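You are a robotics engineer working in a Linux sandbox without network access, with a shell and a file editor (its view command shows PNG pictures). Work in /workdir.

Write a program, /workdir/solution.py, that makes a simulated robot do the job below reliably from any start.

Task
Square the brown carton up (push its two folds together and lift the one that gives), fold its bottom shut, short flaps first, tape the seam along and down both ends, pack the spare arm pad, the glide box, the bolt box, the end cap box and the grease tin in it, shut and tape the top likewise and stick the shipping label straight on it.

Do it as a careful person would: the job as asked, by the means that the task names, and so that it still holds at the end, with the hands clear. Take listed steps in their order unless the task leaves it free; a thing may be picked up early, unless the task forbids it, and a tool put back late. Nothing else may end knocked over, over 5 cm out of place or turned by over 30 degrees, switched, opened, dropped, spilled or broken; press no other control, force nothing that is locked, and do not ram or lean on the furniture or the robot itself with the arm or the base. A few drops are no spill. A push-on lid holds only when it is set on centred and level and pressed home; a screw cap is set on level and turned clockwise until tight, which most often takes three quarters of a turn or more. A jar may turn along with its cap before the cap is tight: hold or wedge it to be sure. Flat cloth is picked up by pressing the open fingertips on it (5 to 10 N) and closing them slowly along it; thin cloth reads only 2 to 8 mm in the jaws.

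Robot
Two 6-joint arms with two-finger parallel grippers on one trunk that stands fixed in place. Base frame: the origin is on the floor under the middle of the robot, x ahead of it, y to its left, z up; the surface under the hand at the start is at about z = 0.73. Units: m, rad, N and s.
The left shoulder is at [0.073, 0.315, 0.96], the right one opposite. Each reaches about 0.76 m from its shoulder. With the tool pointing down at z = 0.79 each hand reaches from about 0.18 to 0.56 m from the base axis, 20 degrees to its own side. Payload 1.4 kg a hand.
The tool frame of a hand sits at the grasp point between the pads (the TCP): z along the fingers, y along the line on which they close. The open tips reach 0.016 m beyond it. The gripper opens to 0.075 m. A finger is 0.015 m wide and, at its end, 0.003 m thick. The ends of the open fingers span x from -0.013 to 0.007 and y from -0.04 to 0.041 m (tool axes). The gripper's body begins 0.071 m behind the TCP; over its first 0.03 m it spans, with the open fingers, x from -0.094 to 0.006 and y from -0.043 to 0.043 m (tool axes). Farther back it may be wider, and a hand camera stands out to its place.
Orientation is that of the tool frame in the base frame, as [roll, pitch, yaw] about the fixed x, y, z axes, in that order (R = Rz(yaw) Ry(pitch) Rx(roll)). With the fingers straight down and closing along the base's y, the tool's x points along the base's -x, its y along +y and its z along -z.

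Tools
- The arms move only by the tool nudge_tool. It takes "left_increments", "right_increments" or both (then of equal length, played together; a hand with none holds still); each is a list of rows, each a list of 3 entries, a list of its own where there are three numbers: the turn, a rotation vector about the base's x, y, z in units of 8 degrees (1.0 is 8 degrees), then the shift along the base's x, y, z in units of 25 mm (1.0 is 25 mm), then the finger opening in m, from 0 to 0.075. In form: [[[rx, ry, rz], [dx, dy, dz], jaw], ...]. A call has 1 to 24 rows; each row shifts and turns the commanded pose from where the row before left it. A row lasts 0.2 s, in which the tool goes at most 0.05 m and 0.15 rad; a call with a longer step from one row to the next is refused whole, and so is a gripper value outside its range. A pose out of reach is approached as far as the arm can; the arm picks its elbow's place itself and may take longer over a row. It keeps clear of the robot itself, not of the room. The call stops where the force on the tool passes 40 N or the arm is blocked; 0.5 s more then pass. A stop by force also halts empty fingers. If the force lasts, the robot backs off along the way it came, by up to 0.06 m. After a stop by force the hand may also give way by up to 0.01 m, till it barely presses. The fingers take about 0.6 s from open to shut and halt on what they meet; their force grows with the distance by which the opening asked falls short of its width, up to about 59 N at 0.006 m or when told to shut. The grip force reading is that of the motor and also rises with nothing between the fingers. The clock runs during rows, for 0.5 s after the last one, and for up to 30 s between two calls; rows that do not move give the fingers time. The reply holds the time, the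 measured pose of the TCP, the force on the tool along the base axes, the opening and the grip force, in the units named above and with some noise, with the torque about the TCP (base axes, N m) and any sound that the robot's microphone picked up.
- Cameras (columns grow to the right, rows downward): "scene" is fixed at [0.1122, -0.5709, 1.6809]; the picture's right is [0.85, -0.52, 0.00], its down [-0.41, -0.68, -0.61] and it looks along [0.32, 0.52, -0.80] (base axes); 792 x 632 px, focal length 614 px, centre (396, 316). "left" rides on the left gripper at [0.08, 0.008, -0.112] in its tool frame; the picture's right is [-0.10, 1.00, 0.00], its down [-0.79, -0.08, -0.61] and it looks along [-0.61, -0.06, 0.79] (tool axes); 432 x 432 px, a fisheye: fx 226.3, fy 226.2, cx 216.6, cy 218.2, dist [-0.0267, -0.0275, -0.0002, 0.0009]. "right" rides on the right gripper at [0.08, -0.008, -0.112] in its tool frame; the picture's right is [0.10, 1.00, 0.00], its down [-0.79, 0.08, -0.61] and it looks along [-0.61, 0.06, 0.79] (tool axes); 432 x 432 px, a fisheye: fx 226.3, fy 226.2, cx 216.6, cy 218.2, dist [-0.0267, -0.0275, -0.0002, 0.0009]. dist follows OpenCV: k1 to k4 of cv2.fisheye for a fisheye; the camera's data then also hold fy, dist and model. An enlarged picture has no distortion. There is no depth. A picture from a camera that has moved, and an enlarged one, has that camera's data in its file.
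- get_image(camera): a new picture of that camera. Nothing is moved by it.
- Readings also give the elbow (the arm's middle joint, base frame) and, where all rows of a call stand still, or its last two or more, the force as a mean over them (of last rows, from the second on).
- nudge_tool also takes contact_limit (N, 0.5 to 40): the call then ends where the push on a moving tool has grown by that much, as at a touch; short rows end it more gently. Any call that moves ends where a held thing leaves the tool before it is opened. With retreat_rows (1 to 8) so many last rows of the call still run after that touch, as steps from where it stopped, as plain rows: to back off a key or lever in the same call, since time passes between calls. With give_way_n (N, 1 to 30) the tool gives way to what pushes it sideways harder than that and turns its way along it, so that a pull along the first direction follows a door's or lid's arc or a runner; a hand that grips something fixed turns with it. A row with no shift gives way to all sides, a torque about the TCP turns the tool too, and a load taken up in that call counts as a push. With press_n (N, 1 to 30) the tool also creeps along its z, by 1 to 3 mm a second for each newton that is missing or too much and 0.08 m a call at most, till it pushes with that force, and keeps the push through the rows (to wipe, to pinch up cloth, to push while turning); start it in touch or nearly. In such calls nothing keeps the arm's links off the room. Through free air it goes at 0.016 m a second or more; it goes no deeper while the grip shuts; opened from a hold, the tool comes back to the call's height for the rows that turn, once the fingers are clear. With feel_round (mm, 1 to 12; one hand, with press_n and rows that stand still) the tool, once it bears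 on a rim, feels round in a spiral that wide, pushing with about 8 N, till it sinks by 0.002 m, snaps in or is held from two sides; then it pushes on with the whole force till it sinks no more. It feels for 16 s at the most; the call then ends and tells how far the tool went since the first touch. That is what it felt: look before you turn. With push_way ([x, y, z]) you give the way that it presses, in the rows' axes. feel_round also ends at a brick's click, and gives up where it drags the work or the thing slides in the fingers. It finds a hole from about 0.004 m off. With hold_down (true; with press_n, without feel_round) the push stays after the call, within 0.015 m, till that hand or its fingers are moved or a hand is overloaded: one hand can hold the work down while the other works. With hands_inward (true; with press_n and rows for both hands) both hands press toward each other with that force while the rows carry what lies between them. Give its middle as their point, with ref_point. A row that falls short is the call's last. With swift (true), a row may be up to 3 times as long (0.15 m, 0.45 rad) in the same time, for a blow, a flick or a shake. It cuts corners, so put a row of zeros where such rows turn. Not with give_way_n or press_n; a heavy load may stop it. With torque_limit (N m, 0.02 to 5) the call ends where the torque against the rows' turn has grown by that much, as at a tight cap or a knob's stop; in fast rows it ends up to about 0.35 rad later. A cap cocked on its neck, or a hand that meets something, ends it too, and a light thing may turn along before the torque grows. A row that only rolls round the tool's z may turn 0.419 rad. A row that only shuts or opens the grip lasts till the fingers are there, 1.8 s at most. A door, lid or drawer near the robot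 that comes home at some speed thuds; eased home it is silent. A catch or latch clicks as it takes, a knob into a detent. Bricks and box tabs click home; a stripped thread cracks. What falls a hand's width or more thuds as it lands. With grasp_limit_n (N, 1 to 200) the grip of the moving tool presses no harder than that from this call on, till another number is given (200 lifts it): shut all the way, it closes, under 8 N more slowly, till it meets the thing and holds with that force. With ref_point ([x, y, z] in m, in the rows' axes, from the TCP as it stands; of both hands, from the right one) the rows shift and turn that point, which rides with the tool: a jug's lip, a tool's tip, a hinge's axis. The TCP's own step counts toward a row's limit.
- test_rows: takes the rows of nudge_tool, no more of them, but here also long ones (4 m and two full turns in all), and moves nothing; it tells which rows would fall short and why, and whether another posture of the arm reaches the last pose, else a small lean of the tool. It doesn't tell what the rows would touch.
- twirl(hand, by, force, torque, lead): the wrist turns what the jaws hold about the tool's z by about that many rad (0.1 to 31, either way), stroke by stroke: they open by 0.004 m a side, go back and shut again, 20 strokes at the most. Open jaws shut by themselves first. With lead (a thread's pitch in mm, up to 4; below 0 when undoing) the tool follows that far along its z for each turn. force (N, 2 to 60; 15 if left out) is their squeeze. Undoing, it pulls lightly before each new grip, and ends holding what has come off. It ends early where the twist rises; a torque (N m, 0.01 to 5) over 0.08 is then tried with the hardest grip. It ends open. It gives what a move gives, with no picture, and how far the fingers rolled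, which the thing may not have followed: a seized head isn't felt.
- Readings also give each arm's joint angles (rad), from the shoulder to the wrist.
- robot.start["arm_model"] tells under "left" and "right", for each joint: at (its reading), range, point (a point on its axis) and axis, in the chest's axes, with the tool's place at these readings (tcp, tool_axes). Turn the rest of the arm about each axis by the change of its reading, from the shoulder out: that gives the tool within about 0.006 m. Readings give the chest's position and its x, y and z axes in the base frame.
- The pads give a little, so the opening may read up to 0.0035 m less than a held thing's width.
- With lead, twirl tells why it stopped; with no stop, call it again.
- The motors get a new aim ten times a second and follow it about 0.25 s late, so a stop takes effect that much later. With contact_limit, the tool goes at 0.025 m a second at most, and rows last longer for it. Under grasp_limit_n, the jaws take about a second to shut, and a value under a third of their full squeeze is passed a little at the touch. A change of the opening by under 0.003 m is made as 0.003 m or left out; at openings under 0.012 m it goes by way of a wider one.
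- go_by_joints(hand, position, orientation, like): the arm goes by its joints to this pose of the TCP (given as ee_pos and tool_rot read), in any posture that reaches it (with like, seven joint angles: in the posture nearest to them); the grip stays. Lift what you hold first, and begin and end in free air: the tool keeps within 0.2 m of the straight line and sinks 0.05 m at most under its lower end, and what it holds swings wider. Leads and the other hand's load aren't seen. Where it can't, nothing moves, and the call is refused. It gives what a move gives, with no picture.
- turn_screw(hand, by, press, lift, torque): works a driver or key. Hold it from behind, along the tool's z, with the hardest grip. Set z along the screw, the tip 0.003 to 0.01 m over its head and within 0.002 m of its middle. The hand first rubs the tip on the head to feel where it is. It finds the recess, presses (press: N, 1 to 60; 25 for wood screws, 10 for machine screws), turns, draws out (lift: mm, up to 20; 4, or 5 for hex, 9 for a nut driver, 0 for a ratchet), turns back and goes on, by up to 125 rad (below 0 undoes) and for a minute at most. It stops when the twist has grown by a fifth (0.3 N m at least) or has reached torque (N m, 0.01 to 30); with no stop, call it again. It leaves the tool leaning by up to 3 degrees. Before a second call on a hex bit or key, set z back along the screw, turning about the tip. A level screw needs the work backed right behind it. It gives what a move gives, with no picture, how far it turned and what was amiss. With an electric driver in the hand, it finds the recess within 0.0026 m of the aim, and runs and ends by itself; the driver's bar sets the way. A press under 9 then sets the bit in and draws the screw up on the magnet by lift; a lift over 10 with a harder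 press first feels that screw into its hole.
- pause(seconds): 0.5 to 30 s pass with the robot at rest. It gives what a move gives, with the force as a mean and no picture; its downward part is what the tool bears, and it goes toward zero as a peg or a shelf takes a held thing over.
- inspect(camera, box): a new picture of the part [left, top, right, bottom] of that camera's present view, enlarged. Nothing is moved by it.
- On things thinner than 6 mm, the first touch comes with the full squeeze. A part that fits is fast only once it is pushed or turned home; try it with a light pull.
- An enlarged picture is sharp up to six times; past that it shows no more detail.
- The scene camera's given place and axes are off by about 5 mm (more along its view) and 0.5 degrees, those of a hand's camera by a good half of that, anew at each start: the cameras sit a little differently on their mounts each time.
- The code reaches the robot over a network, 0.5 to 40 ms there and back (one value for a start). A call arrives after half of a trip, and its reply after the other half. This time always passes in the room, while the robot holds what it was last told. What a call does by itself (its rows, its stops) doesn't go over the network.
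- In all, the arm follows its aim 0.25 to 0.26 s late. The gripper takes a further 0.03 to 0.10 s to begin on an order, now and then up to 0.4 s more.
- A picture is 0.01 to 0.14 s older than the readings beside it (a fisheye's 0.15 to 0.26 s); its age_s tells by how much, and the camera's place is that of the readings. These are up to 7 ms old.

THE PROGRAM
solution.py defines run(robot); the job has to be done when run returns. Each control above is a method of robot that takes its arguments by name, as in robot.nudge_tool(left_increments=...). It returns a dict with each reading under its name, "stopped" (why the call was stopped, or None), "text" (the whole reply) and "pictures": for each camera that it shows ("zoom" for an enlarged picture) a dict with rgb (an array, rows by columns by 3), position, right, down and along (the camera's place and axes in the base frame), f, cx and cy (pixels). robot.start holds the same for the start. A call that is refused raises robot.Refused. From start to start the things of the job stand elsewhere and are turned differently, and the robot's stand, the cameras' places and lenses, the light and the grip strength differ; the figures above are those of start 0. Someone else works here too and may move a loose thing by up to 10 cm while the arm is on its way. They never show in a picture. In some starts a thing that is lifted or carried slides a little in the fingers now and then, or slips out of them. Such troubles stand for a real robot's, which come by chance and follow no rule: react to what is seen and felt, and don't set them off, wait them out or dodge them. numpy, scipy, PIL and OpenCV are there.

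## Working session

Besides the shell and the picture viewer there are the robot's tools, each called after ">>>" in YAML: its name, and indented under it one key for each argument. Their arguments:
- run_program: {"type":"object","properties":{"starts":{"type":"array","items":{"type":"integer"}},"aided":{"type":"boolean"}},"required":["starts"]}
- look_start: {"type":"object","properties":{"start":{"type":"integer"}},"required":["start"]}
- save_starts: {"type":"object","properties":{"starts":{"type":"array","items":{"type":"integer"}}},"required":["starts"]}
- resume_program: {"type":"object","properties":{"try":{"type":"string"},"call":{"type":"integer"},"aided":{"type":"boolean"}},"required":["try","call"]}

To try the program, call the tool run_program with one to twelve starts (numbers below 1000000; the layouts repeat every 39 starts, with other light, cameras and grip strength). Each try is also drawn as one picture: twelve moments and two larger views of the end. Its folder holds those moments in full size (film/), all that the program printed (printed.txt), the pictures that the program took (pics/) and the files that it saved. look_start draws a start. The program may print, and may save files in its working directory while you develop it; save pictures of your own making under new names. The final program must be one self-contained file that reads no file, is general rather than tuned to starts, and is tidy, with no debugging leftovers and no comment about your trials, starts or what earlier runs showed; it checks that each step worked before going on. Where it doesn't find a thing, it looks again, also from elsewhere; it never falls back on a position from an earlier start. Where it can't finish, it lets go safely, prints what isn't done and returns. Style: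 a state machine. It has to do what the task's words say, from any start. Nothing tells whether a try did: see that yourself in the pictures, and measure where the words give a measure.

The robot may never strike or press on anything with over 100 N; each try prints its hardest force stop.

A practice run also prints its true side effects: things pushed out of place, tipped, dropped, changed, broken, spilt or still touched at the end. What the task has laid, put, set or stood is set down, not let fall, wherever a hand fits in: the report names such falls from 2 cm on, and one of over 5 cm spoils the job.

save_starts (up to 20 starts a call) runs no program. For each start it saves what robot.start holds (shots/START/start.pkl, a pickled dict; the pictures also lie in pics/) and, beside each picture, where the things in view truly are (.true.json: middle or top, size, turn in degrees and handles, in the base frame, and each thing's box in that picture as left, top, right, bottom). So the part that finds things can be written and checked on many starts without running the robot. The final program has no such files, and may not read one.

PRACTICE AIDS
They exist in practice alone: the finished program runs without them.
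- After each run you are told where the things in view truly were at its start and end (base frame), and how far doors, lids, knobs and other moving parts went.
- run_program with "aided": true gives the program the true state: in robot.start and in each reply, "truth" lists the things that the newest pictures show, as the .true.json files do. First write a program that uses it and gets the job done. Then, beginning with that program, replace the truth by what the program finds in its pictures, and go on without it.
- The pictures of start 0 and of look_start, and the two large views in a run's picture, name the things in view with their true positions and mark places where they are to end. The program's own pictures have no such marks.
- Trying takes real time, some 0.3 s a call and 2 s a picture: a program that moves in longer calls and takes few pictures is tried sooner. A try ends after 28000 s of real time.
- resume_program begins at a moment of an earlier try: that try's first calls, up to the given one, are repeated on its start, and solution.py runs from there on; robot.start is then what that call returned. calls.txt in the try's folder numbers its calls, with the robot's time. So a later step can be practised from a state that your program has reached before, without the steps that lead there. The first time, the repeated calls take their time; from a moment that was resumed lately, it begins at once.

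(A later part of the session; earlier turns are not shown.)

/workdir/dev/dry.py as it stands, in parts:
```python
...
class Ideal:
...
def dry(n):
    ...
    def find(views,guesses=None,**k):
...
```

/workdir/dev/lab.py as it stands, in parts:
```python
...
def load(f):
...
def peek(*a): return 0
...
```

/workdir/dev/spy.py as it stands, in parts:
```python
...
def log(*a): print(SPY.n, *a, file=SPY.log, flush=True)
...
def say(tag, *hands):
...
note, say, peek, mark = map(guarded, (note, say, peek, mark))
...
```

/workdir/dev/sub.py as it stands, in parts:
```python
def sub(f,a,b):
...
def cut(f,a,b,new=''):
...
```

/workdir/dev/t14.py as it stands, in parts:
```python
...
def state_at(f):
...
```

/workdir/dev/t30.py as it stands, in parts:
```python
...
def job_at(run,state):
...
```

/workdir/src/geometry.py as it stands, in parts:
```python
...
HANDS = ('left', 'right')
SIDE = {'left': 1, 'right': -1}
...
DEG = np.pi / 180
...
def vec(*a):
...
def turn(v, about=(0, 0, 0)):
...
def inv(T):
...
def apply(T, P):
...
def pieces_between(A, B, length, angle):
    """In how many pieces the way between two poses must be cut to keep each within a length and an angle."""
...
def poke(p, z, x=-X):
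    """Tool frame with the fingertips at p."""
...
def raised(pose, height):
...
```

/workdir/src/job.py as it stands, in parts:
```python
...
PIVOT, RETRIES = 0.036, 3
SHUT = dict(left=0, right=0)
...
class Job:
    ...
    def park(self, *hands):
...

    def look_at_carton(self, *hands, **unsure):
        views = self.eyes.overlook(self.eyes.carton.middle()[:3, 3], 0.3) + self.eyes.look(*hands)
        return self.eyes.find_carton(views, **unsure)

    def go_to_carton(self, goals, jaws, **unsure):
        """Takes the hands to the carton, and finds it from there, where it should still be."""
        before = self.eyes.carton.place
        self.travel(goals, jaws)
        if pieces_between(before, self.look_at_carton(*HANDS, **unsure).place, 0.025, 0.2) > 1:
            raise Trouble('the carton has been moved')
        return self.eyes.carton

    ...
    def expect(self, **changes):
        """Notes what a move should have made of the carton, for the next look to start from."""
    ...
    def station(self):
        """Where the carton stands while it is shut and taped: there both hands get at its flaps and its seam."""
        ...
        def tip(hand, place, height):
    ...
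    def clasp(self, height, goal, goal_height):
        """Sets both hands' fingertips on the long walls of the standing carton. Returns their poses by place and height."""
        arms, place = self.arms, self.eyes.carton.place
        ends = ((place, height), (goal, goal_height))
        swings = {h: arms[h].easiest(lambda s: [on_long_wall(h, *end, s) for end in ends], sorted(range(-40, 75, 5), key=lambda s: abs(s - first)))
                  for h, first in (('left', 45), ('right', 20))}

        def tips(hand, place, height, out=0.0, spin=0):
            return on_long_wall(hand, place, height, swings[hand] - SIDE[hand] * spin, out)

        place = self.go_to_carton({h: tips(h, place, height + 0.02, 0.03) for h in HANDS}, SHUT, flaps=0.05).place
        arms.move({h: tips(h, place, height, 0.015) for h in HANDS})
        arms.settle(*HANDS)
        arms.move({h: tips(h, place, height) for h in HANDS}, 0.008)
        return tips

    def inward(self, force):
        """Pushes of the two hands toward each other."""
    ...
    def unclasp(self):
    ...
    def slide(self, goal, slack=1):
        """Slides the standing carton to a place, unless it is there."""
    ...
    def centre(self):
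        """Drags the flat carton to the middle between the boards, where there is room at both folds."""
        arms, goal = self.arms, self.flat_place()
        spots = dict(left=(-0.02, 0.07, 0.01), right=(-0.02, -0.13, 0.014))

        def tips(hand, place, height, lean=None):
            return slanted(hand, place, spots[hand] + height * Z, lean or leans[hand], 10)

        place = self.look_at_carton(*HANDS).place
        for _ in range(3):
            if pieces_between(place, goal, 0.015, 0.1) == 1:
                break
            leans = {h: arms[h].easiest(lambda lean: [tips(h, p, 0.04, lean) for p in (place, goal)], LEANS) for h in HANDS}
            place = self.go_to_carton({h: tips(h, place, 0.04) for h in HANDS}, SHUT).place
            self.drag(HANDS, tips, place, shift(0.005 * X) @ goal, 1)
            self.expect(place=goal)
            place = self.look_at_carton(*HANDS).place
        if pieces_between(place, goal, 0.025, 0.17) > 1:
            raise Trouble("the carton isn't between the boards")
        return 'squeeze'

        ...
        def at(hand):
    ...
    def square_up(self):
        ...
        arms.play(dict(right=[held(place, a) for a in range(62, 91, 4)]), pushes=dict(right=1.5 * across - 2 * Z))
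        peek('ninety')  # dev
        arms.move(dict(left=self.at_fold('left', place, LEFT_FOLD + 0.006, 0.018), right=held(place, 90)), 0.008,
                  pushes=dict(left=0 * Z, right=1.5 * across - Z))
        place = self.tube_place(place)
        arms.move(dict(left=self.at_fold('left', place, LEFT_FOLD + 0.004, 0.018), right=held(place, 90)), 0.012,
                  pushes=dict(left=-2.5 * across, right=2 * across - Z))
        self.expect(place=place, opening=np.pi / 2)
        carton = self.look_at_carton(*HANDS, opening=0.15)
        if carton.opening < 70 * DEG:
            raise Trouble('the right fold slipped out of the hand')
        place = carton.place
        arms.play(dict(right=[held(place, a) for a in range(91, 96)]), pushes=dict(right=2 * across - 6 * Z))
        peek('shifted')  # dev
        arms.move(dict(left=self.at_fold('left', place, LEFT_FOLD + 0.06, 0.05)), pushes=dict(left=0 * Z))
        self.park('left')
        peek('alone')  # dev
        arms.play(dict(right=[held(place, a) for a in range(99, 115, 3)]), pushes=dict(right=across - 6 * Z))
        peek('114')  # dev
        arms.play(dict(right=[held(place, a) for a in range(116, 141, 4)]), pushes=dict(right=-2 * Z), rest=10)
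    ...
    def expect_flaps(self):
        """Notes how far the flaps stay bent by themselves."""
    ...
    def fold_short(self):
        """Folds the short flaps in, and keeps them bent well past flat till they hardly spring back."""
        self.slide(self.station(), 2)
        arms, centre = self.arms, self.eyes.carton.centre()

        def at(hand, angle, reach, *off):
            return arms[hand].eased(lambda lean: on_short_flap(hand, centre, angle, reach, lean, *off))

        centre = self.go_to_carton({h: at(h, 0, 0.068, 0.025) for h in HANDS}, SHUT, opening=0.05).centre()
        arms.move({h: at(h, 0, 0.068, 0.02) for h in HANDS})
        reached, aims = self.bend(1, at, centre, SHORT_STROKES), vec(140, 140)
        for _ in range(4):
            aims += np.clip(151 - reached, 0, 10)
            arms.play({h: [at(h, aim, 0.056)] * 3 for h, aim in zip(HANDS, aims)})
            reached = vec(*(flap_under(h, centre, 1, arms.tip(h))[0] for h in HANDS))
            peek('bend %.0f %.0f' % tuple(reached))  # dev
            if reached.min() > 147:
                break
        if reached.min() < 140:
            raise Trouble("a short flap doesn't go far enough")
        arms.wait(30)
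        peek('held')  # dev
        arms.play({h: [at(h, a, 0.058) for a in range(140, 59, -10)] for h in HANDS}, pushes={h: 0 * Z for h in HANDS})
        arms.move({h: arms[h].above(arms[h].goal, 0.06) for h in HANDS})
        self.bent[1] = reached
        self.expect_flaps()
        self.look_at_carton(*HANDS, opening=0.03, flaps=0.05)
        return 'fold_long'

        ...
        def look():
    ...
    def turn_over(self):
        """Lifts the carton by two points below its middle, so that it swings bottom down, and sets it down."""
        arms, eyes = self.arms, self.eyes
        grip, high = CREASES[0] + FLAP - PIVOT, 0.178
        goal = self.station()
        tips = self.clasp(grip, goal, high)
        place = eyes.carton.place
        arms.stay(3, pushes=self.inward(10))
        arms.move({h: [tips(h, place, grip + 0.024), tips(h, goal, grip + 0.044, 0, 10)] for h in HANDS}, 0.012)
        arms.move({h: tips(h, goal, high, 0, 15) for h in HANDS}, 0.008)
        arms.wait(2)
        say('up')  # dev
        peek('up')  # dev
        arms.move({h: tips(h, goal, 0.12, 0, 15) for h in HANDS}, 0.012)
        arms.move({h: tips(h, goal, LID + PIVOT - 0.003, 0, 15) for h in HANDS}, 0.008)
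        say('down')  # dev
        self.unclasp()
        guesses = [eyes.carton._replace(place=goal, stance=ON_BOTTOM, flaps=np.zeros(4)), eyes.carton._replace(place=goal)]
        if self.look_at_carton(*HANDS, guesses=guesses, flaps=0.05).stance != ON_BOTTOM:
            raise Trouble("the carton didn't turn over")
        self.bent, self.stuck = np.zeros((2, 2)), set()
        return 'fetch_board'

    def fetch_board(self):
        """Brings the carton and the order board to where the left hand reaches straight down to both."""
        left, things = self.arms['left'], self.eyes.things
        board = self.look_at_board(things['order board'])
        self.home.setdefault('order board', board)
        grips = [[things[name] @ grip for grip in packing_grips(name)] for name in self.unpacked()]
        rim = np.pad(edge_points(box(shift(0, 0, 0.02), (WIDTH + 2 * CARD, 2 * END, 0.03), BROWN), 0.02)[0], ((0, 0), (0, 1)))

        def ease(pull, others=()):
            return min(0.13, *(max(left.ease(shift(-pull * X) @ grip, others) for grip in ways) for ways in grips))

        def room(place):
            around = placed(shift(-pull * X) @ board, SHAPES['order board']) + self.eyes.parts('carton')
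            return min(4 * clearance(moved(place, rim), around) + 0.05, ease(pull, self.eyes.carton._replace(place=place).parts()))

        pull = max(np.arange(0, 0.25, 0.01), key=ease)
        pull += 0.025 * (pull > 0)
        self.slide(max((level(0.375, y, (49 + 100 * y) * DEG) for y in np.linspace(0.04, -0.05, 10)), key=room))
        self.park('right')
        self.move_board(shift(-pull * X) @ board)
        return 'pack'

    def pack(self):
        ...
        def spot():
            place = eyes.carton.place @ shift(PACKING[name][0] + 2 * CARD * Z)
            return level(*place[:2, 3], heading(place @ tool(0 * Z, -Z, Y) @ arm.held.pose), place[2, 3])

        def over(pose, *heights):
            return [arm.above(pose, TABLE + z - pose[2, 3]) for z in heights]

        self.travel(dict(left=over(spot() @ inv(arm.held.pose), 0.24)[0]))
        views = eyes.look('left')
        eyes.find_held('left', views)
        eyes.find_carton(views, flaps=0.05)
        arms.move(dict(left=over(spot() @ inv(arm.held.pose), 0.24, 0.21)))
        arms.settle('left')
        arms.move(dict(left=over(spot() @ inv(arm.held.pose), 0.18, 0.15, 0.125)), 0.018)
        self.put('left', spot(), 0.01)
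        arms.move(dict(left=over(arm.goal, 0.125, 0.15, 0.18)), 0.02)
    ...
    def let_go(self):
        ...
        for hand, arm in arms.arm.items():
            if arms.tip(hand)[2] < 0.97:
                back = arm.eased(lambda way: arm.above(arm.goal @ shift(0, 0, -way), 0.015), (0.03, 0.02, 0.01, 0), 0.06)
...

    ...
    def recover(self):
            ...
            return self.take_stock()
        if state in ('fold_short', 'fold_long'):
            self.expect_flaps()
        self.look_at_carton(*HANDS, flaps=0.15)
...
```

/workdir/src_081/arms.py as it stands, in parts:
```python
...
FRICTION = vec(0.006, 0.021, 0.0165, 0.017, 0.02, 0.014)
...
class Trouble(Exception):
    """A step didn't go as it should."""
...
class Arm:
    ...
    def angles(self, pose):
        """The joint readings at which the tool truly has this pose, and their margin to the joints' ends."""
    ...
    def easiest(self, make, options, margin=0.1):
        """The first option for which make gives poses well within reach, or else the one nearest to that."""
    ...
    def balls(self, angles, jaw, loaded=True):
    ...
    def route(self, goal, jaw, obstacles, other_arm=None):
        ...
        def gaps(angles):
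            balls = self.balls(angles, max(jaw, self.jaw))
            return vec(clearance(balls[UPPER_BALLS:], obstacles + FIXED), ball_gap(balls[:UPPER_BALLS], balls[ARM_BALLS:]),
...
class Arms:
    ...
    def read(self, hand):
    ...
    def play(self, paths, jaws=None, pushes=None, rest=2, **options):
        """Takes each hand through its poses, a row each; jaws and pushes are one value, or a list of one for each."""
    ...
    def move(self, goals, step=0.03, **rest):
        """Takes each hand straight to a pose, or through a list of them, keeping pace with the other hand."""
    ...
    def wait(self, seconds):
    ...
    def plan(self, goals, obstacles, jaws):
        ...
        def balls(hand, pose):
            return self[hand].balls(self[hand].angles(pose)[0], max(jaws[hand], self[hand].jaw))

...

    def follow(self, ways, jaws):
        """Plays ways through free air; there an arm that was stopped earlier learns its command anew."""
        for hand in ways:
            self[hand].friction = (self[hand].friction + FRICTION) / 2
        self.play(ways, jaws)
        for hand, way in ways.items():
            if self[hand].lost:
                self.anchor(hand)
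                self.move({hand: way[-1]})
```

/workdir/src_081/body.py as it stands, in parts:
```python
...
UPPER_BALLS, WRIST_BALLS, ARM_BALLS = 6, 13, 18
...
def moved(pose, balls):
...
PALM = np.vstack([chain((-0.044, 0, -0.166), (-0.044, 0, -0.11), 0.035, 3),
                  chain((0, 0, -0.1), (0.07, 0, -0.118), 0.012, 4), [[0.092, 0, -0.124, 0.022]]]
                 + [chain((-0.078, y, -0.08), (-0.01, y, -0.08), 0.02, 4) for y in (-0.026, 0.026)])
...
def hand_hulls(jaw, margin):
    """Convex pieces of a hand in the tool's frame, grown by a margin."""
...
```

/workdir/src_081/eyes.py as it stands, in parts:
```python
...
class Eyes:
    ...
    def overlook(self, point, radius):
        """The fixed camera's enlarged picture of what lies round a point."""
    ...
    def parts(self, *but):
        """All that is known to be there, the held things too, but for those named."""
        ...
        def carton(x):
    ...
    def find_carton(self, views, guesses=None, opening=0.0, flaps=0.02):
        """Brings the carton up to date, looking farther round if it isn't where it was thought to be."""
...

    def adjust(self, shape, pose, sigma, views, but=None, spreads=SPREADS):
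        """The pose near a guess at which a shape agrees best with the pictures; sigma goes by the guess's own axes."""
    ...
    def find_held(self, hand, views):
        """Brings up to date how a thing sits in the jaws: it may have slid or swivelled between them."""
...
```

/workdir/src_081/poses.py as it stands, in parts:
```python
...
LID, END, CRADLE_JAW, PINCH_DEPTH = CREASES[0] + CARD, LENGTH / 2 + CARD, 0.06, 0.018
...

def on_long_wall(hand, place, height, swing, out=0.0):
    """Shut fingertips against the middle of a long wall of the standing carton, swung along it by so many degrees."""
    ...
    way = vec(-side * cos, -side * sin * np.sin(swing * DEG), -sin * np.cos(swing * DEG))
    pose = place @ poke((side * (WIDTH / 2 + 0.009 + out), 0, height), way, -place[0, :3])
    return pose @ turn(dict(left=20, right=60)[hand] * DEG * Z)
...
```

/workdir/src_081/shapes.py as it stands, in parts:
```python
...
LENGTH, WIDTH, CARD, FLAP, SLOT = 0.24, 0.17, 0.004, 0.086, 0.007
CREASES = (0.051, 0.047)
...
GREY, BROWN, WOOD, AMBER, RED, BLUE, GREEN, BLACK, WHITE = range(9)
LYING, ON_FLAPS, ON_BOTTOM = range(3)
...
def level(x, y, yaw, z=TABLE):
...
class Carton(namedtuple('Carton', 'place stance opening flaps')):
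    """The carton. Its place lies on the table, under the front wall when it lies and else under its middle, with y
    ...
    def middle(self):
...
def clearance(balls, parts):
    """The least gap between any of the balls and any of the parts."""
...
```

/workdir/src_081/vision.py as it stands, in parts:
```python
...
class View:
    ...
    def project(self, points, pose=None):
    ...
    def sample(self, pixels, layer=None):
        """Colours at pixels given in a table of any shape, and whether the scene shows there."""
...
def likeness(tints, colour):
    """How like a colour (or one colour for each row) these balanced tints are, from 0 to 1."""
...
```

View /workdir/view/m.png

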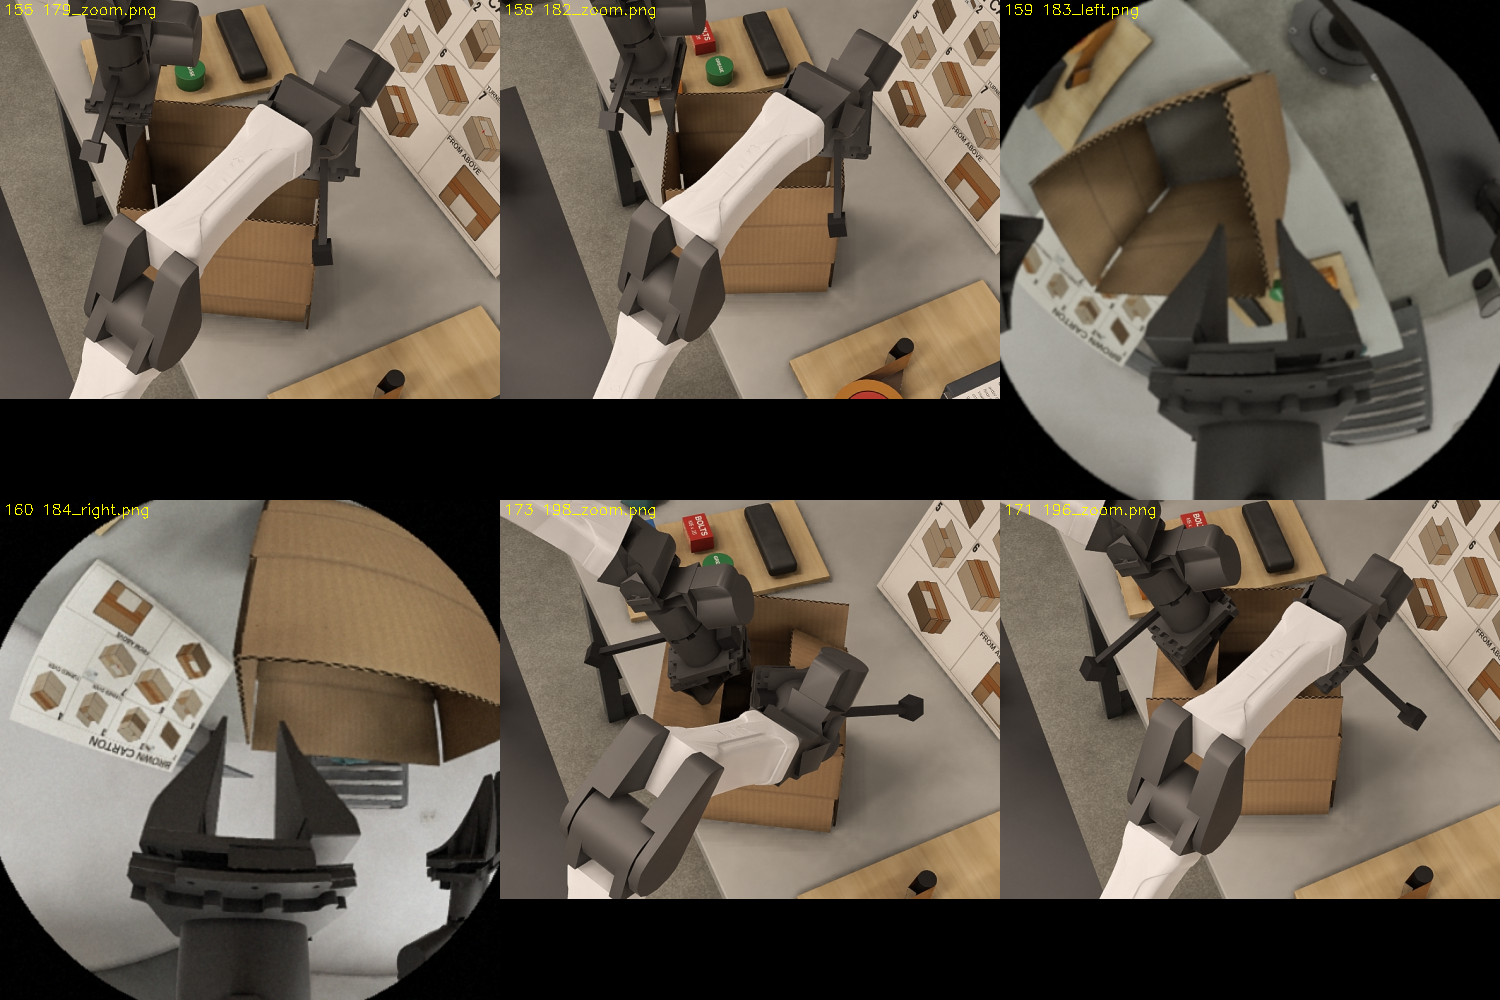

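```bash
cd /workdir; cat > dev/t34.py <<'E'
__name__='x'
exec(open('/workdir/dev/t30.py').read())
j=job_at('083_start9','turn_over'); A=j.arms
for h in HANDS: A[h].stray=np.zeros(9)
def wall(hand, place, height, swing, ang, along, out=0.0):
    side, sin, cos = SIDE[hand], np.sin(ang * DEG), np.cos(ang * DEG)
    way = vec(-side * cos, -side * sin * np.sin(swing * DEG), -sin * np.cos(swing * DEG))
    pose = place @ poke((side * (WIDTH / 2 + 0.009 + out), along, height), way, -place[0, :3])
    return pose @ turn(dict(left=20, right=60)[hand] * DEG * Z)
for height in (0.15,0.08):
  for ang,along in ((50,0),(60,0),(50,0.05),(60,0.05)):
    print('height',height,'ang',ang,'along',along)
    for y in (0.12,0.04,-0.05,-0.12):
        row=''
        for x in (0.32,0.37,0.42,0.46,0.5,0.54):
            row+=' |'
            for hd in (35,50,65):
                p=level(x,y,hd*DEG)
                m=[max(min(A[h].ease(wall(h,p,height,s,ang,along)),A[h].ease(wall(h,p,height+.02,s,ang,along,.03))) for s in range(-40,91,10)) for h in HANDS]
                row+=''.join((c if v<-0.05 else c.lower() if v<0.05 else '.') for c,v in zip('LR',m))+' '
        print('  y %5.2f'%y,row)
E
python3 dev/t34.py
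```

```text
height 0.15 ang 50 along 0
  y  0.12  |lR .r ..  |LR .. ..  |Lr .. ..  |L. .. ..  |L. L. ..  |L. L. .. 
  y  0.04  |.r .. ..  |.. .. ..  |L. .. ..  |L. .. ..  |L. .. ..  |L. .. .. 
  y -0.05  |.. .. ..  |.. .. ..  |.. .. ..  |.. .. ..  |l. .. ..  |L. .. .. 
  y -0.12  |.. .. ..  |.. .. ..  |.. .. ..  |.. .. ..  |L. .. ..  |L. .. .. 
height 0.15 ang 60 along 0
  y  0.12  |.R .. ..  |.. .. ..  |.. .. ..  |L. .. ..  |L. .. ..  |L. .. .. 
  y  0.04  |.. .. ..  |.. .. ..  |.. .. ..  |.. .. ..  |.. .. ..  |l. .. .. 
  y -0.05  |.. .. ..  |.. .. ..  |.. .. ..  |.. .. ..  |.. .. ..  |L. .. .. 
  y -0.12  |.. .. ..  |.. .. ..  |.. .. ..  |.. .. ..  |.. .. ..  |L. .. .. 
height 0.15 ang 50 along 0.05
  y  0.12  |LR .R ..  |LR .r ..  |LR .. ..  |Lr l. ..  |L. L. ..  |L. L. .. 
  y  0.04  |.R .. ..  |.r .. ..  |L. .. ..  |L. .. ..  |L. .. ..  |L. .. .. 
  y -0.05  |.r .. ..  |.. .. ..  |.. .. ..  |.. .. ..  |l. .. ..  |L. .. .. 
  y -0.12  |.r .. ..  |.. .. ..  |.. .. ..  |.. .. ..  |.. .. ..  |L. .. .. 
height 0.15 ang 60 along 0.05
  y  0.12  |.R .r ..  |.R .. ..  |lr .. ..  |L. .. ..  |L. .. ..  |L. .. .. 
  y  0.04  |.r .. ..  |.. .. ..  |.. .. ..  |.. .. ..  |l. .. ..  |l. .. .. 
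  y -0.05  |.. .. ..  |.. .. ..  |.. .. ..  |.. .. ..  |.. .. ..  |.. .. .. 
  y -0.12  |.. .. ..  |.. .. ..  |.. .. ..  |.. .. ..  |.. .. ..  |.. .. .. 
height 0.08 ang 50 along 0
  y  0.12  |.R .r ..  |LR .. ..  |Lr .. ..  |L. .. ..  |L. L. ..  |L. L. .. 
  y  0.04  |.r .. ..  |.. .. ..  |L. .. ..  |L. .. ..  |L. .. ..  |L. .. .. 
  y -0.05  |.r .. ..  |.. .. ..  |.. .. ..  |.. .. ..  |L. .. ..  |L. .. .. 
  y -0.12  |.. .. ..  |.. .. ..  |.. .. ..  |.. .. ..  |L. .. ..  |L. .. .. 
height 0.08 ang 60 along 0
  y  0.12  |.R .. ..  |.. .. ..  |.. .. ..  |L. .. ..  |L. .. ..  |L. .. .. 
  y  0.04  |.. .. ..  |.. .. ..  |.. .. ..  |.. .. ..  |.. .. ..  |L. .. .. 
  y -0.05  |.. .. ..  |.. .. ..  |.. .. ..  |.. .. ..  |.. .. ..  |L. .. .. 
  y -0.12  |.. .. ..  |.. .. ..  |.. .. ..  |.. .. ..  |.. .. ..  |L. .. .. 
height 0.08 ang 50 along 0.05
  y  0.12  |.R .R ..  |LR .r ..  |LR .. ..  |Lr .. ..  |L. L. ..  |L. L. .. 
  y  0.04  |.R .. ..  |.r .. ..  |L. .. ..  |L. .. ..  |L. .. ..  |L. .. .. 
  y -0.05  |.R .. ..  |.. .. ..  |.. .. ..  |.. .. ..  |l. .. ..  |L. .. .. 
  y -0.12  |.r .. ..  |.. .. ..  |.. .. ..  |.. .. ..  |.. .. ..  |L. .. .. 
height 0.08 ang 60 along 0.05
  y  0.12  |.R .r ..  |.R .. ..  |.r .. ..  |L. .. ..  |L. .. ..  |L. .. .. 
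  y  0.04  |.r .. ..  |.. .. ..  |.. .. ..  |.. .. ..  |.. .. ..  |l. .. .. 
  y -0.05  |.r .. ..  |.. .. ..  |.. .. ..  |.. .. ..  |.. .. ..  |.. .. .. 
  y -0.12  |.. .. ..  |.. .. ..  |.. .. ..  |.. .. ..  |.. .. ..  |.. .. .. 
```

```bash
cd /workdir; cat > dev/t35.py <<'E'
__name__='x'
exec(open('/workdir/dev/t34.py').read().split('for height in')[0])
H=np.vstack(hand_hulls(0,0)); tip=H[H[:,2]>0.01]; fing=H[(H[:,2]<0.01)&(H[:,2]>-0.054)]; rest=H[H[:,2]<=-0.054]
for h in HANDS:
  for hd in (35,50,90):
    for ang in (50,60):
        row=''
        for s in range(-30,91,15):
            p=level(.42,0,hd*DEG); T=inv(p)@wall(h,p,.15,s,ang,0); d=lambda P:(SIDE[h]*apply(T,P)[:,0]-WIDTH/2-CARD)*1000
            t=d(tip).min(); cam=(SIDE[h]*moved(T,PALM)[:,0]-PALM[:,3]-WIDTH/2-CARD).min()*1000
            row+=' %3d:%2.0f %2.0f %3.0f %3.0f|'%(s,t,d(fing).min()-t,d(rest).min()-t,cam-t)
        print(h[0],hd,ang,row)
E
python3 dev/t35.py
```

```text
l 35 50  -30: 1  7  11  30| -15: 1  7  11  31|   0: 1  7  12  32|  15: 1  7  14  33|  30: 0  7  16  29|  45: 0  8  19  23|  60:-0  8  23  17|  75:-0  8  27  11|  90:-0  9  32   7|
l 35 60  -30: 0  4  -2  14| -15: 0  4  -2  14|   0: 0  4  -1  12|  15:-0  4   0   8|  30:-0  5   2   2|  45:-1  5   5  -4|  60:-1  5   9 -10|  75:-1  6  14 -16|  90:-1  7  20 -21|
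l 50 50  -30: 3  6   9  24| -15: 2  6   9  26|   0: 2  7   9  27|  15: 1  7  10  29|  30: 1  7  12  32|  45: 0  7  15  30|  60: 0  8  20  21|  75:-0  8  25  13|  90:-0  9  32   7|
l 50 60  -30: 2  4  -6  10| -15: 1  4  -6  11|   0: 1  4  -5  13|  15: 1  4  -4  15|  30: 0  4  -2  15|  45:-0  5   1   5|  60:-1  5   6  -4|  75:-1  6  12 -14|  90:-1  7  20 -21|
l 90 50  -30:-1  1 -23  -6| -15:-0  5 -17  -0|   0: 1  5 -10   7|  15: 2  6  -2  15|  30: 3  6   9  24|  45: 2  7   9  27|  60: 1  7  12  32|  75: 0  8  20  21|  90:-0  9  32   7|
l 90 60  -30:-1 -10 -40 -24| -15:-1 -6 -35 -18|   0: 0 -2 -28 -11|  15: 1  3 -21  -4|  30: 2  3 -11   4|  45: 2  4  -6  10|  60: 1  4  -4  14|  75:-0  5   3   0|  90:-1  7  20 -21|
r 35 50  -30: 1  7  10  29| -15: 2  7  10  28|   0: 2  7   9  27|  15: 2  6   9  26|  30: 3  6   9  24|  45: 2  6   3  19|  60: 1  6  -5  12|  75: 1  5 -12   6|  90:-0  5 -18  -0|
r 35 60  -30: 1  4  -6  11| -15: 1  4  -6  11|   0: 2  4  -6  10|  15: 2  4  -6   9|  30: 2  4  -6   8|  45: 2  3 -14   2|  60: 1  2 -22  -5|  75: 0 -3 -29 -13|  90:-1 -7 -36 -20|
r 50 50  -30: 0  7  16  28| -15: 1  7  14  33|   0: 1  7  12  32|  15: 1  7  10  29|  30: 2  7   9  27|  45: 2  6   9  25|  60: 2  6   1  17|  75: 1  5  -9   8|  90:-0  5 -18  -0|
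r 50 60  -30: 0  4  -1  12| -15: 0  4  -2  15|   0: 1  4  -3  15|  15: 1  4  -5  13|  30: 1  4  -6  11|  45: 2  4  -6   9|  60: 2  3 -14   1|  75: 0 -0 -26 -10|  90:-1 -7 -36 -20|
r 90 50  -30: 0 10  38   3| -15:-0  9  32   7|   0:-0  8  26  12|  15:-0  8  21  19|  30: 0  7  16  28|  45: 1  7  12  32|  60: 2  7   9  27|  75: 2  6   1  17|  90:-0  5 -18  -0|
r 90 60  -30:-1  7  24 -24| -15:-1  6  18 -20|   0:-1  6  13 -15|  15:-1  5   9  -9|  30:-0  5   4  -2|  45:-0  4  -0   9|  60: 1  4  -5  14|  75: 2  4  -9   6|  90:-1 -7 -36 -20|
```

```bash
cd /workdir; cat dev/dd; cat dev/dry.py 2>/dev/null | head -90; cat dev/sub.py
```

```text
#!/bin/bash
export OMP_NUM_THREADS=1 OPENBLAS_NUM_THREADS=1; cd /workdir
echo ${@:-0 1 2 3 4 5 6 7 8 9 10 11 12 13 14 15 16 17 18 19} | tr ' ' '\n' | xargs -P2 -I{} sh -c 'python3 dev/dry.py {} > /tmp/dry_{}.txt 2>&1'
for n in ${@:-0 1 2 3 4 5 6 7 8 9 10 11 12 13 14 15 16 17 18 19}; do grep -v calls /tmp/dry_$n.txt | uniq; done
"""dry run of job states on a saved layout with a perfect fake robot and perfect eyes; reports reach margins and clearances"""
exec(open('/workdir/dev/layouts.py').read().split("if __name__")[0])
class Ideal:
    class Refused(Exception): pass
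    def __init__(s,n): s.start=start_of(n); s.calls=0; s.rows=0; s.width=0.003
    def reply(s):
        r={'stopped':None,'text':''}
        for h in HANDS:
            a=s.arms[h]; T=forward(h,a.angles(a.goal)[0])[0]
            r[h+'_ee_pos']=T[:3,3]; r[h+'_tool_rot']=Rotation.from_matrix(T[:3,:3]).as_euler('xyz'); r[h+'_opening']=max(a.jaw,s.width); r['heard']='rip'; r[h+'_joint angles']=0
        return r
    def nudge_tool(s,**k): s.calls+=1; s.rows+=len(next(iter(k.values()))); return s.reply()
    def pause(s,**k): return s.reply()
    go_by_joints=pause
def fine(jaw):
    zs=np.linspace(0.016,-0.07,12); far=np.interp(-zs,-FINGER[:,0],FINGER[:,1]); th=np.interp(-zs,-FINGER[:,0],FINGER[:,2])
    return np.array([(x,sd*(jaw/2+k*t),z,0) for z,f,t in zip(zs,far,th) for x in np.linspace(f,0.006,4) for sd in(-1,1) for k in(0,1)])
LEAFLETS=pickle.load(open('/workdir/dev/leaflets.pkl','rb')); LEAFLETS.update({0:level(.669,.03,3*DEG),7:level(.661,-.024,8*DEG),10:level(.745,-.155,13*DEG),13:level(.718,-.153,-6*DEG),16:level(.722,-.073,0),11:level(.745,-.12,2*DEG),18:level(.69,-.105,7*DEG)})
def dry(n):
    C,P,th=layout(n); r=Ideal(n); j=Job(r); r.arms=j.arms; j.eyes.things=dict(P); j.eyes.carton=C
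    j.eyes.look=lambda *c:[]; j.eyes.overlook=lambda *a:[]; j.eyes.first_look=j.eyes.find_small_things=j.eyes.find_leaflet=lambda *v:0; j.eyes.leaflet=placed(LEAFLETS[n],LEAFLET); j.eyes.adjust=lambda s,p,*a:(p,0.3); j.eyes.calibrate=lambda *a:1
    def find(views,guesses=None,**k):
        if guesses: j.eyes.carton=guesses[{'squeeze':1,'square_up':2,'fold_long':1}.get(j.state,0)]
        return j.eyes.carton
    j.eyes.find_carton=find; j.eyes.find_held=j.eyes.sight_fingertips=lambda *a:1; j.eyes.find_flaps=lambda v,f:j.eyes.carton.flaps[f]/DEG
    def findthing(name,views,*a,**k): r.width=HANDLING.get(name,[0.003])[0]; return j.eyes.things[name]
    j.eyes.find=findthing
    board=j.look_at_board; j.look_at_board=lambda g: board(blend(j.eyes.things['order board'],g,1/0.8))
    for k in('order board','packing board','gun','feeder','label'):
        if k in P: j.eyes.things[k]=slid(P[k],(0,0,-np.pi*np.round(heading(P[k])/np.pi)))
    play=j.arms.play; j.worst={}; j.tag=''
    def watch(paths,jaws=None,*a,**k):
        A=j.arms; n=max(map(len,paths.values())); line=sys._getframe(1)
        while 'job.py' not in line.f_code.co_filename or line.f_code.co_name in('travel','park','go_to_carton'): line=line.f_back
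        around=j.eyes.parts('carton',*[x.held.name for x in A.arm.values() if x.held],*j.ignore,*{'take':[line.f_locals.get('name')],'put':[line.f_locals.get('name')]+(['packing board'] if line.f_locals.get('name')=='gun' else []),'move_gun':['gun'],'pack':list(j.eyes.load)+[line.f_locals.get('name')],'label':['label'],'press_label':['label']}.get(line.f_code.co_name,[]),*(['order board']+list(ITEMS) if j.state.endswith('board') and line.f_code.co_name in('haul','drag') else []))
        for i in range(n):
            T={h:paths[h][min(i,len(paths[h])-1)] if h in paths else A[h].goal for h in HANDS}; q={h:A[h].angles(T[h]) for h in HANDS}
            jw={h:np.atleast_1d((jaws or {}).get(h,A[h].jaw)) for h in HANDS}; jw={h:v[min(i,len(v)-1)] for h,v in jw.items()}
            B={h:A[h].balls(q[h][0],jw[h]) for h in HANDS}; w={}; pts={}
            for h in HANDS:
                w['reach '+h[0]]=q[h][1]; pts[h]=np.vstack([B[h][UPPER_BALLS:ARM_BALLS+len(PALM)],moved(T[h],fine(jw[h])),B[h][ARM_BALLS+len(PALM)+2*len(FINGER_BALLS):]]); w['around '+h[0]]=clearance(pts[h],around); w['leaflet '+h[0]]=clearance(B[h][UPPER_BALLS:],j.eyes.leaflet); w['trunk '+h[0]]=clearance(B[h][UPPER_BALLS:],TRUNK[:1]); w['mast '+h[0]]=clearance(B[h][UPPER_BALLS:],TRUNK[1:])
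                w['table '+h[0]]=clearance(B[h][UPPER_BALLS:ARM_BALLS+len(PALM)],FIXED[2:3]); w['self '+h[0]]=ball_gap(B[h][:UPPER_BALLS],B[h][ARM_BALLS:])
            if j.state=='pack' and not A['left'].held and line.f_code.co_name=='take': w['carton l']=clearance(pts['left'],j.eyes.carton.parts())-0.01
            w['arms']=ball_gap(B['left'],B['right'])
            for key,v in w.items():
                if v<j.worst.get(key,(9,))[0]:
                    why=''; h={'l':'left','r':'right'}.get(key[-1])
                    if 'reach' in key: d=np.r_[q[h][0]-JOINT_LOW,JOINT_HIGH-q[h][0]]; why=' %s%d'%('-+'[d.argmin()//6],d.argmin()%6) if d.min()<v+1e-6 else ' far'
                    if 'around' in key and v<0.004: b=pts[h]; near=min((k for k in j.eyes.things if any(p.pose is not None and np.allclose(p.pose,placed(j.eyes.things[k],SHAPES[k])[0].pose) for p in around)),key=lambda k:clearance(b,placed(j.eyes.things[k],SHAPES[k]))); why=' '+near[:7]
                    j.worst[key]=(v,line.f_lineno,why)
        return play(paths,jaws,*a,**k)
    j.arms.play=watch; j.ignore=()
    return j
def report(j,n,state):
    bad={k:v for k,v in j.worst.items() if v[0]<(0.04 if 'reach' in k else 0.03 if 'trunk' in k else 0.004)}; j.worst={}
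    if bad: print(n,state,'; '.join('%s %.3f@%d%s'%(k,*v) for k,v in bad.items()))
def go(n,stop=None):
    j=dry(n); st='survey'
    while st and st!=stop:
        j.state=st
        try: nxt=getattr(j,st)()
        except Trouble as t:
            import traceback; print(n,st,'TROUBLE',t,[f.lineno for f in traceback.extract_tb(t.__traceback__) if 'job.py' in f.filename]); return j
        report(j,n,st); st=nxt
        if j.state=='centre' and os.environ.get('V'): print(n,'tube',j.eyes.carton.place[:2,3])
        if j.state=='fetch_board' and os.environ.get('V'): print(n,'fetch_board',j.eyes.carton.place[:2,3],j.eyes.things['order board'][:2,3])
    return j
if __name__=='__main__' and len(sys.argv)>1:
    for n in sys.argv[1:]: j=go(int(n)); print(n,'calls',j.arms.robot.calls,'rows',j.arms.robot.rows)
def sub(f,a,b):
    f='/workdir/'+(f if '/' in f else 'src/'+f+'.py'); s=open(f).read(); assert s.count(a)==1,(f,a,s.count(a)); open(f,'w').write(s.replace(a,b))
def cut(f,a,b,new=''):
    f='/workdir/'+(f if '/' in f else 'src/'+f+'.py'); s=open(f).read(); assert s.count(a)==1,(f,a,s.count(a)); i=s.index(a); k=s.index(b,i) if b else len(s); open(f,'w').write(s[:i]+new+s[k:])
```

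```bash
cd /workdir; cp -r src src_083; cat > /tmp/e1.py <<'E'
exec(open('/workdir/dev/sub.py').read())
# travel with the narrower jaws
sub('arms','balls = self.balls(angles, max(jaw, self.jaw))','balls = self.balls(angles, min(jaw, self.jaw))')
sub('arms','self[hand].angles(pose)[0], max(jaws[hand], self[hand].jaw))','self[hand].angles(pose)[0], min(jaws[hand], self[hand].jaw))')
cut('arms','    def follow(self, ways, jaws):','        for hand, way in ways.items():\n            if self[hand].lost','''    def follow(self, ways, jaws):
        """Plays ways through free air; jaws close before them and open after them. There an arm that was stopped
        earlier learns its command anew."""
        for hand in ways:
            self[hand].friction = (self[hand].friction + FRICTION) / 2
        self.play({hand: [self[hand].goal] * 2 + way for hand, way in ways.items()},
                  {hand: [min(jaws[hand], self[hand].jaw)] * (1 + len(way)) + [jaws[hand]] for hand, way in ways.items()})
''')
sub('eyes','''    def adjust(self, shape''','''    def tape_on_top(self, views):
        """Whether the standing carton's taped end is up; if it isn't, the pictures show its inside there."""
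        seam = apply(raised(self.carton.place, 2 * CREASES[0] + FLAP + CARD), np.linspace(-0.1 * Y, 0.1 * Y, 40))
        tints = np.vstack([tints[free] for tints, free in (view.sample(view.project(seam)) for view in views)])
        return likeness(tints, AMBER).sum() > likeness(tints, BROWN).sum()

    def adjust(self, shape''')
sub('poses','''def on_long_wall(hand, place, height, swing, out=0.0):''','''def on_long_wall(hand, place, opening, height, swing, out=0.0):''')
sub('poses','''    pose = place @ poke((side * (WIDTH / 2 + 0.009 + out), 0, height), way, -place[0, :3])''','''    point = side * (WIDTH / 2 * vec(np.sin(opening), -np.cos(opening), 0) + (0.009 + out) * X) + height * Z
    pose = place @ poke(point, way, -place[0, :3])''')
cut('job','    def look_at_carton(','    def go_to_carton','''    def is_tube(self):
        """Whether the carton stands with no end shut, so that it can still go out of square."""
        return self.eyes.carton.stance == ON_FLAPS and 'fold the bottom shut' not in self.done

    def carton_views(self, *hands):
        return self.eyes.overlook(self.eyes.carton.middle()[:3, 3], 0.3) + self.eyes.look(*hands)

    def look_at_carton(self, *hands, **unsure):
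        return self.eyes.find_carton(self.carton_views(*hands), **{'opening': 0.1 * self.is_tube(), **unsure})

''')
cut('job','''        arms, place = self.arms, self.eyes.carton.place
        ends =''','        arms.move({h: tips(h, place, height, 0.015)','''        arms, place = self.arms, self.eyes.carton.place

        def tips(hand, place, height, out=0.0, spin=0, swing=None):
            opening = self.eyes.carton.opening if self.is_tube() else np.pi / 2
            return on_long_wall(hand, place, opening, height, (swings[hand] if swing is None else swing) - SIDE[hand] * spin, out)

        ends = ((place, height + 0.02, 0.03), (place, height), (goal, goal_height))
        swings = {h: arms[h].easiest(lambda s: [tips(h, *end, swing=s) for end in ends], sorted(range(-40, most, 5), key=lambda s: abs(s - best)))
                  for h, best, most in (('left', 45, 95), ('right', 20, 60))}
        place = self.go_to_carton({h: tips(h, *ends[0]) for h in HANDS}, SHUT, flaps=0.05).place
''')
sub('job','''        self.look_at_carton(*HANDS, opening=0.15)
        return 'fold_short'

    def bend''','''        self.look_at_carton(*HANDS)
        return 'fold_short'

    def bend''')
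sub('job','''        self.slide(self.station(), 2)
''','''        self.slide(self.station(), 1.5)
''')
sub('job','''at(h, 0, 0.068, 0.025) for h in HANDS}, SHUT, opening=0.05).centre()
        arms.move({h: at(h, 0, 0.068, 0.02) for h in HANDS})''','''at(h, 0, 0.1, 0.028) for h in HANDS}, SHUT, opening=0.05).centre()
        arms.move({h: at(h, 0, 0.068, 0.02) for h in HANDS}, 0.015)''')
cut('job','''        arms.wait(2)
        say('up')''','''    def fetch_board''','''        # Fingertips that twist against each other don't hold the carton back by their friction.
        arms.move({h: [tips(h, goal, high, 0, 15 + SIDE[h] * twist) for twist in (10, -10, 10, -10, 0)] for h in HANDS},
                  pushes=self.inward(8))
        arms.wait(1)
        say('up')  # dev
        peek('up')  # dev
        arms.move({h: tips(h, goal, 0.12, 0, 15) for h in HANDS}, 0.012)
        arms.move({h: tips(h, goal, LID + PIVOT - 0.003, 0, 15) for h in HANDS}, 0.008)
        say('down')  # dev
        self.unclasp()
        self.expect(place=goal)
        self.park(*HANDS)
        if not self.is_upright():
            raise Trouble("the carton didn't turn over")
        return 'fetch_board'

    def is_upright(self):
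        """Finds the carton with its bottom taped, and tells whether it stands on that."""
        eyes, views = self.eyes, self.carton_views(*HANDS)
        upright = eyes.carton._replace(stance=ON_BOTTOM, flaps=np.zeros(4))
        inverted = upright._replace(stance=ON_FLAPS, flaps=np.full(4, np.pi / 2))
        place = eyes.find_carton(views, [upright, inverted]).place
        if eyes.tape_on_top(views):
            eyes.carton = inverted._replace(place=place)
            return False
        eyes.find_carton(views, [upright._replace(place=place)], 0.05, 0.05)
        self.bent, self.stuck = np.zeros((2, 2)), set()
        return True

''')
sub('job','''        views = eyes.look('left')
        eyes.find_held('left', views)
        eyes.find_carton(views, flaps=0.05)
''','''        views = self.carton_views(*HANDS)
        eyes.find_held('left', views[1:2])
        eyes.find_carton(views, flaps=0.05)
''')
sub('job','''            if arms.tip(hand)[2] < 0.97:''','''            if pieces_between(arm.goal, park(hand), 0.03, 0.3) > 1:''')
sub('job','''        if state in ('fold_short', 'fold_long'):
            self.expect_flaps()''','''        if state == 'turn_over':
            return 'fetch_board' if self.is_upright() else state
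        if state in ('fold_short', 'fold_long'):
            self.expect_flaps()''')
sub('dev/dry.py',"    j.eyes.find_carton=find;","    j.eyes.tape_on_top=lambda v:False; j.eyes.find_carton=find;")
sub('dev/dry.py',"def find(views,guesses=None,**k):","def find(views,guesses=None,*a,**k):")
sub('dev/dry.py',"            w['arms']=ball_gap","""            if sys._getframe(1).f_code.co_name=='follow' and i>1 and j.state not in('survey',):
                for h in paths: w['way '+h[0]]=clearance(B[h][UPPER_BALLS:],j.eyes.carton.parts())-0.006
            w['arms']=ball_gap""")
E
python3 /tmp/e1.py && dev/dd 0 2 6 7 9 12 15 19
```

```text
0 square_up way r -0.002@424
0 stand_up reach l 0.024@478 +3; trunk r 0.026@470
0 fold_long way l 0.003@559; way r 0.003@559
0 fold_long way l 0.003@559; way r 0.001@559
0 tape trunk r 0.028@598
2 squeeze around l -0.005@408 end cap; around r -0.001@361 packing
2 square_up around l -0.004@361 end cap; way r -0.002@424
2 stand_up reach l -0.035@478 +3
2 fold_long way l 0.003@559; way r 0.003@559
2 turn_over reach l -0.558@674 far
2 pack carton l 0.004@160
2 fold_long way l 0.003@559; way r 0.003@559
2 tape trunk r 0.029@598
6 survey trunk l 0.029@308; trunk r 0.029@308
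6 squeeze around l 0.002@390 order b; around r 0.000@361 packing
6 square_up way r -0.002@424
6 fold_long way l 0.003@559; way r 0.002@559
6 tape mast r 0.001@598
6 fold_long way l 0.003@559; way r 0.002@559
6 tape trunk r 0.020@598
7 survey trunk l 0.029@308; around r 0.003@308 gun; trunk r 0.029@308
7 square_up way r -0.002@424
7 stand_up reach l -0.035@478 +3; trunk l 0.020@468; trunk r 0.018@470
7 fold_long way l 0.003@559; way r 0.003@559
7 tape trunk r 0.023@160
7 lay_gun trunk r 0.029@181
7 turn_over reach l -0.558@674 far; trunk r 0.030@268
7 fold_long way l 0.003@559; way r 0.003@559
7 tape trunk r 0.023@160
7 lay_gun trunk r 0.029@179
7 turn_carton trunk r 0.030@268
7 return_gun trunk r 0.022@195
7 label trunk r 0.029@791
9 squeeze around l -0.002@390 end cap; around r 0.002@361 packing
9 square_up around l -0.000@361 end cap; way r -0.002@424
9 fold_long way l 0.003@559; way r 0.002@559
9 tape mast r 0.001@598
9 fold_long way l 0.003@559; way r -0.000@559
9 tape trunk r 0.022@598
12 survey trunk l 0.029@308; around r 0.003@308 gun; trunk r 0.029@308
12 squeeze around l -0.001@390 spare a; around r -0.002@377 packing
12 square_up around l -0.001@361 spare a; way r -0.002@424
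12 stand_up reach l -0.035@478 +3; trunk r 0.025@470
12 fold_long way l 0.003@559; way r 0.003@559
12 turn_over reach l -0.558@674 far
12 fold_long way l 0.003@559; way r 0.003@559
12 tape trunk r 0.029@598
15 square_up way r -0.002@424
15 stand_up trunk r 0.029@468
15 fold_long way l 0.003@559; way r 0.002@559
15 tape mast r 0.001@598
15 fold_long way l 0.003@559; way r 0.002@559
15 tape trunk r 0.020@598
19 turn_gun around r 0.000@186 label
19 squeeze around r -0.005@361 gun
19 square_up way r -0.002@424
19 stand_up trunk r 0.025@468
19 fold_long way l 0.003@559; way r 0.002@559
19 tape around r 0.004@160 label; mast r 0.001@598
19 fold_long way l 0.003@559; way r 0.002@559
19 tape around r 0.004@160 label; trunk r 0.020@598
19 return_gun around r 0.000@160 label
```

```bash
cd /workdir; cat > dev/t32.py <<'E'
__name__='x'
exec(open('/workdir/dev/t14.py').read())
np.set_printoptions(precision=2,suppress=True,linewidth=200)
for R in sorted(glob.glob('/workdir/runs/08[13]_start*')):
    L=open(R+'/log.txt').read().splitlines(); m=[i for i,l in enumerate(L) if '== turn_over' in l]; f=[i for i,l in enumerate(L) if '== fetch_board' in l]
    if not (m and f): continue
    before=[l for l in L[:m[0]] if ' carton met' in l][-1:]; mid=[l for l in L[m[0]:f[0]] if ' carton met' in l]
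    rec=[next(l for l in L[i:] if ' carton met' in l) for i,l in enumerate(L) if 'TROUBLE pack' in l][:1]
    out=[]
    for tag,l in zip(('park','after','rec'),before+[mid[-1]]+rec):
        fn=R+'/n%04d_carton.pkl'%int(l.split()[0]); j,V,st=state_at(fn); j.eyes.carton=c=Carton(*pickle.load(open(fn,'rb'))['found'])
        seam = apply(raised(c.place, 2 * CREASES[0] + FLAP + CARD), np.linspace(-0.1 * Y, 0.1 * Y, 40))
        out.append('%s %s %s '%(tag,'UP' if st['box'][0][2,0]<0 else '--',j.eyes.tape_on_top(V))+' '.join('%.0f/%.0f'%(likeness(t[fr],AMBER).sum(),likeness(t[fr],BROWN).sum()) for t,fr in (v.sample(v.project(seam)) for v in V)))
    print(R[14:],' | '.join(out),flush=True)
E
python3 dev/t32.py
```

```text
081_start0 park UP True 36/0 10/6 | after -- False 2/28 2/6 2/26
081_start1 park UP True 36/0 15/3 | after -- False 1/36 2/20 2/20
081_start13 park UP True 39/0 6/7 | after -- False 1/17 1/11 2/27
081_start18 park UP True 35/0 4/13 | after -- False 1/19 2/6 2/26
081_start2 park UP True 7/0 19/2 | after -- False 8/0 2/5 2/21
083_start15 park UP True 35/0 11/4 | after -- False 2/31 2/8 2/28 | rec -- False 2/29 6/19 1/15
083_start19 park UP True 35/0 13/3 | after -- False 0/9 2/8 2/28 | rec -- False 3/17 4/20 1/14
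083_start6 park UP True 30/0 14/3 | after -- False 1/17 2/13 2/26Traceback (most recent call last):
  File "/workdir/dev/t32.py", line 8, in <module>
    rec=[next(l for l in L[i:] if ' carton met' in l) for i,l in enumerate(L) if 'TROUBLE pack' in l][:1]
         ~~~~^^^^^^^^^^^^^^^^^^^^^^^^^^^^^^^^^^^^^^^^
StopIteration
```

```bash
cd /workdir; grep -E "carton met|==" runs/081_start2/log.txt | grep -B2 -A3 "== turn_over" | cut -c1-100; dev/o 520 3 081_start2/n$(printf %04d $(grep -E "carton met|==" runs/081_start2/log.txt | grep -B1 "== fetch_board" | head -1 | cut -d' ' -f1))_carton 081_start2/n$(printf %04d $(grep -E "carton met|==" runs/081_start2/log.txt | grep -B1 "== turn_over" | head -1 | cut -d' ' -f1))_carton
```

```text
628 == lay_gun t=813
642 carton met [0.46] at 0.444 -0.057 53 open 89 flaps 88/90/91/90 err [0.1 3.5 0.8] -0.1 tilt -0 op
642 == turn_over t=832
646 carton met [0.49] at 0.445 -0.058 53 open 89 flaps 88/90/91/90 err [0.8 3.2 0.6] -0.3 tilt -0 op
662 carton met [0.50 0.34] at 0.417 -0.050 46 open 89 flaps 1/-1/0/-0 err [5.1 1.6 0.7] 2.3 tilt 0 o
662 == fetch_board t=856
```

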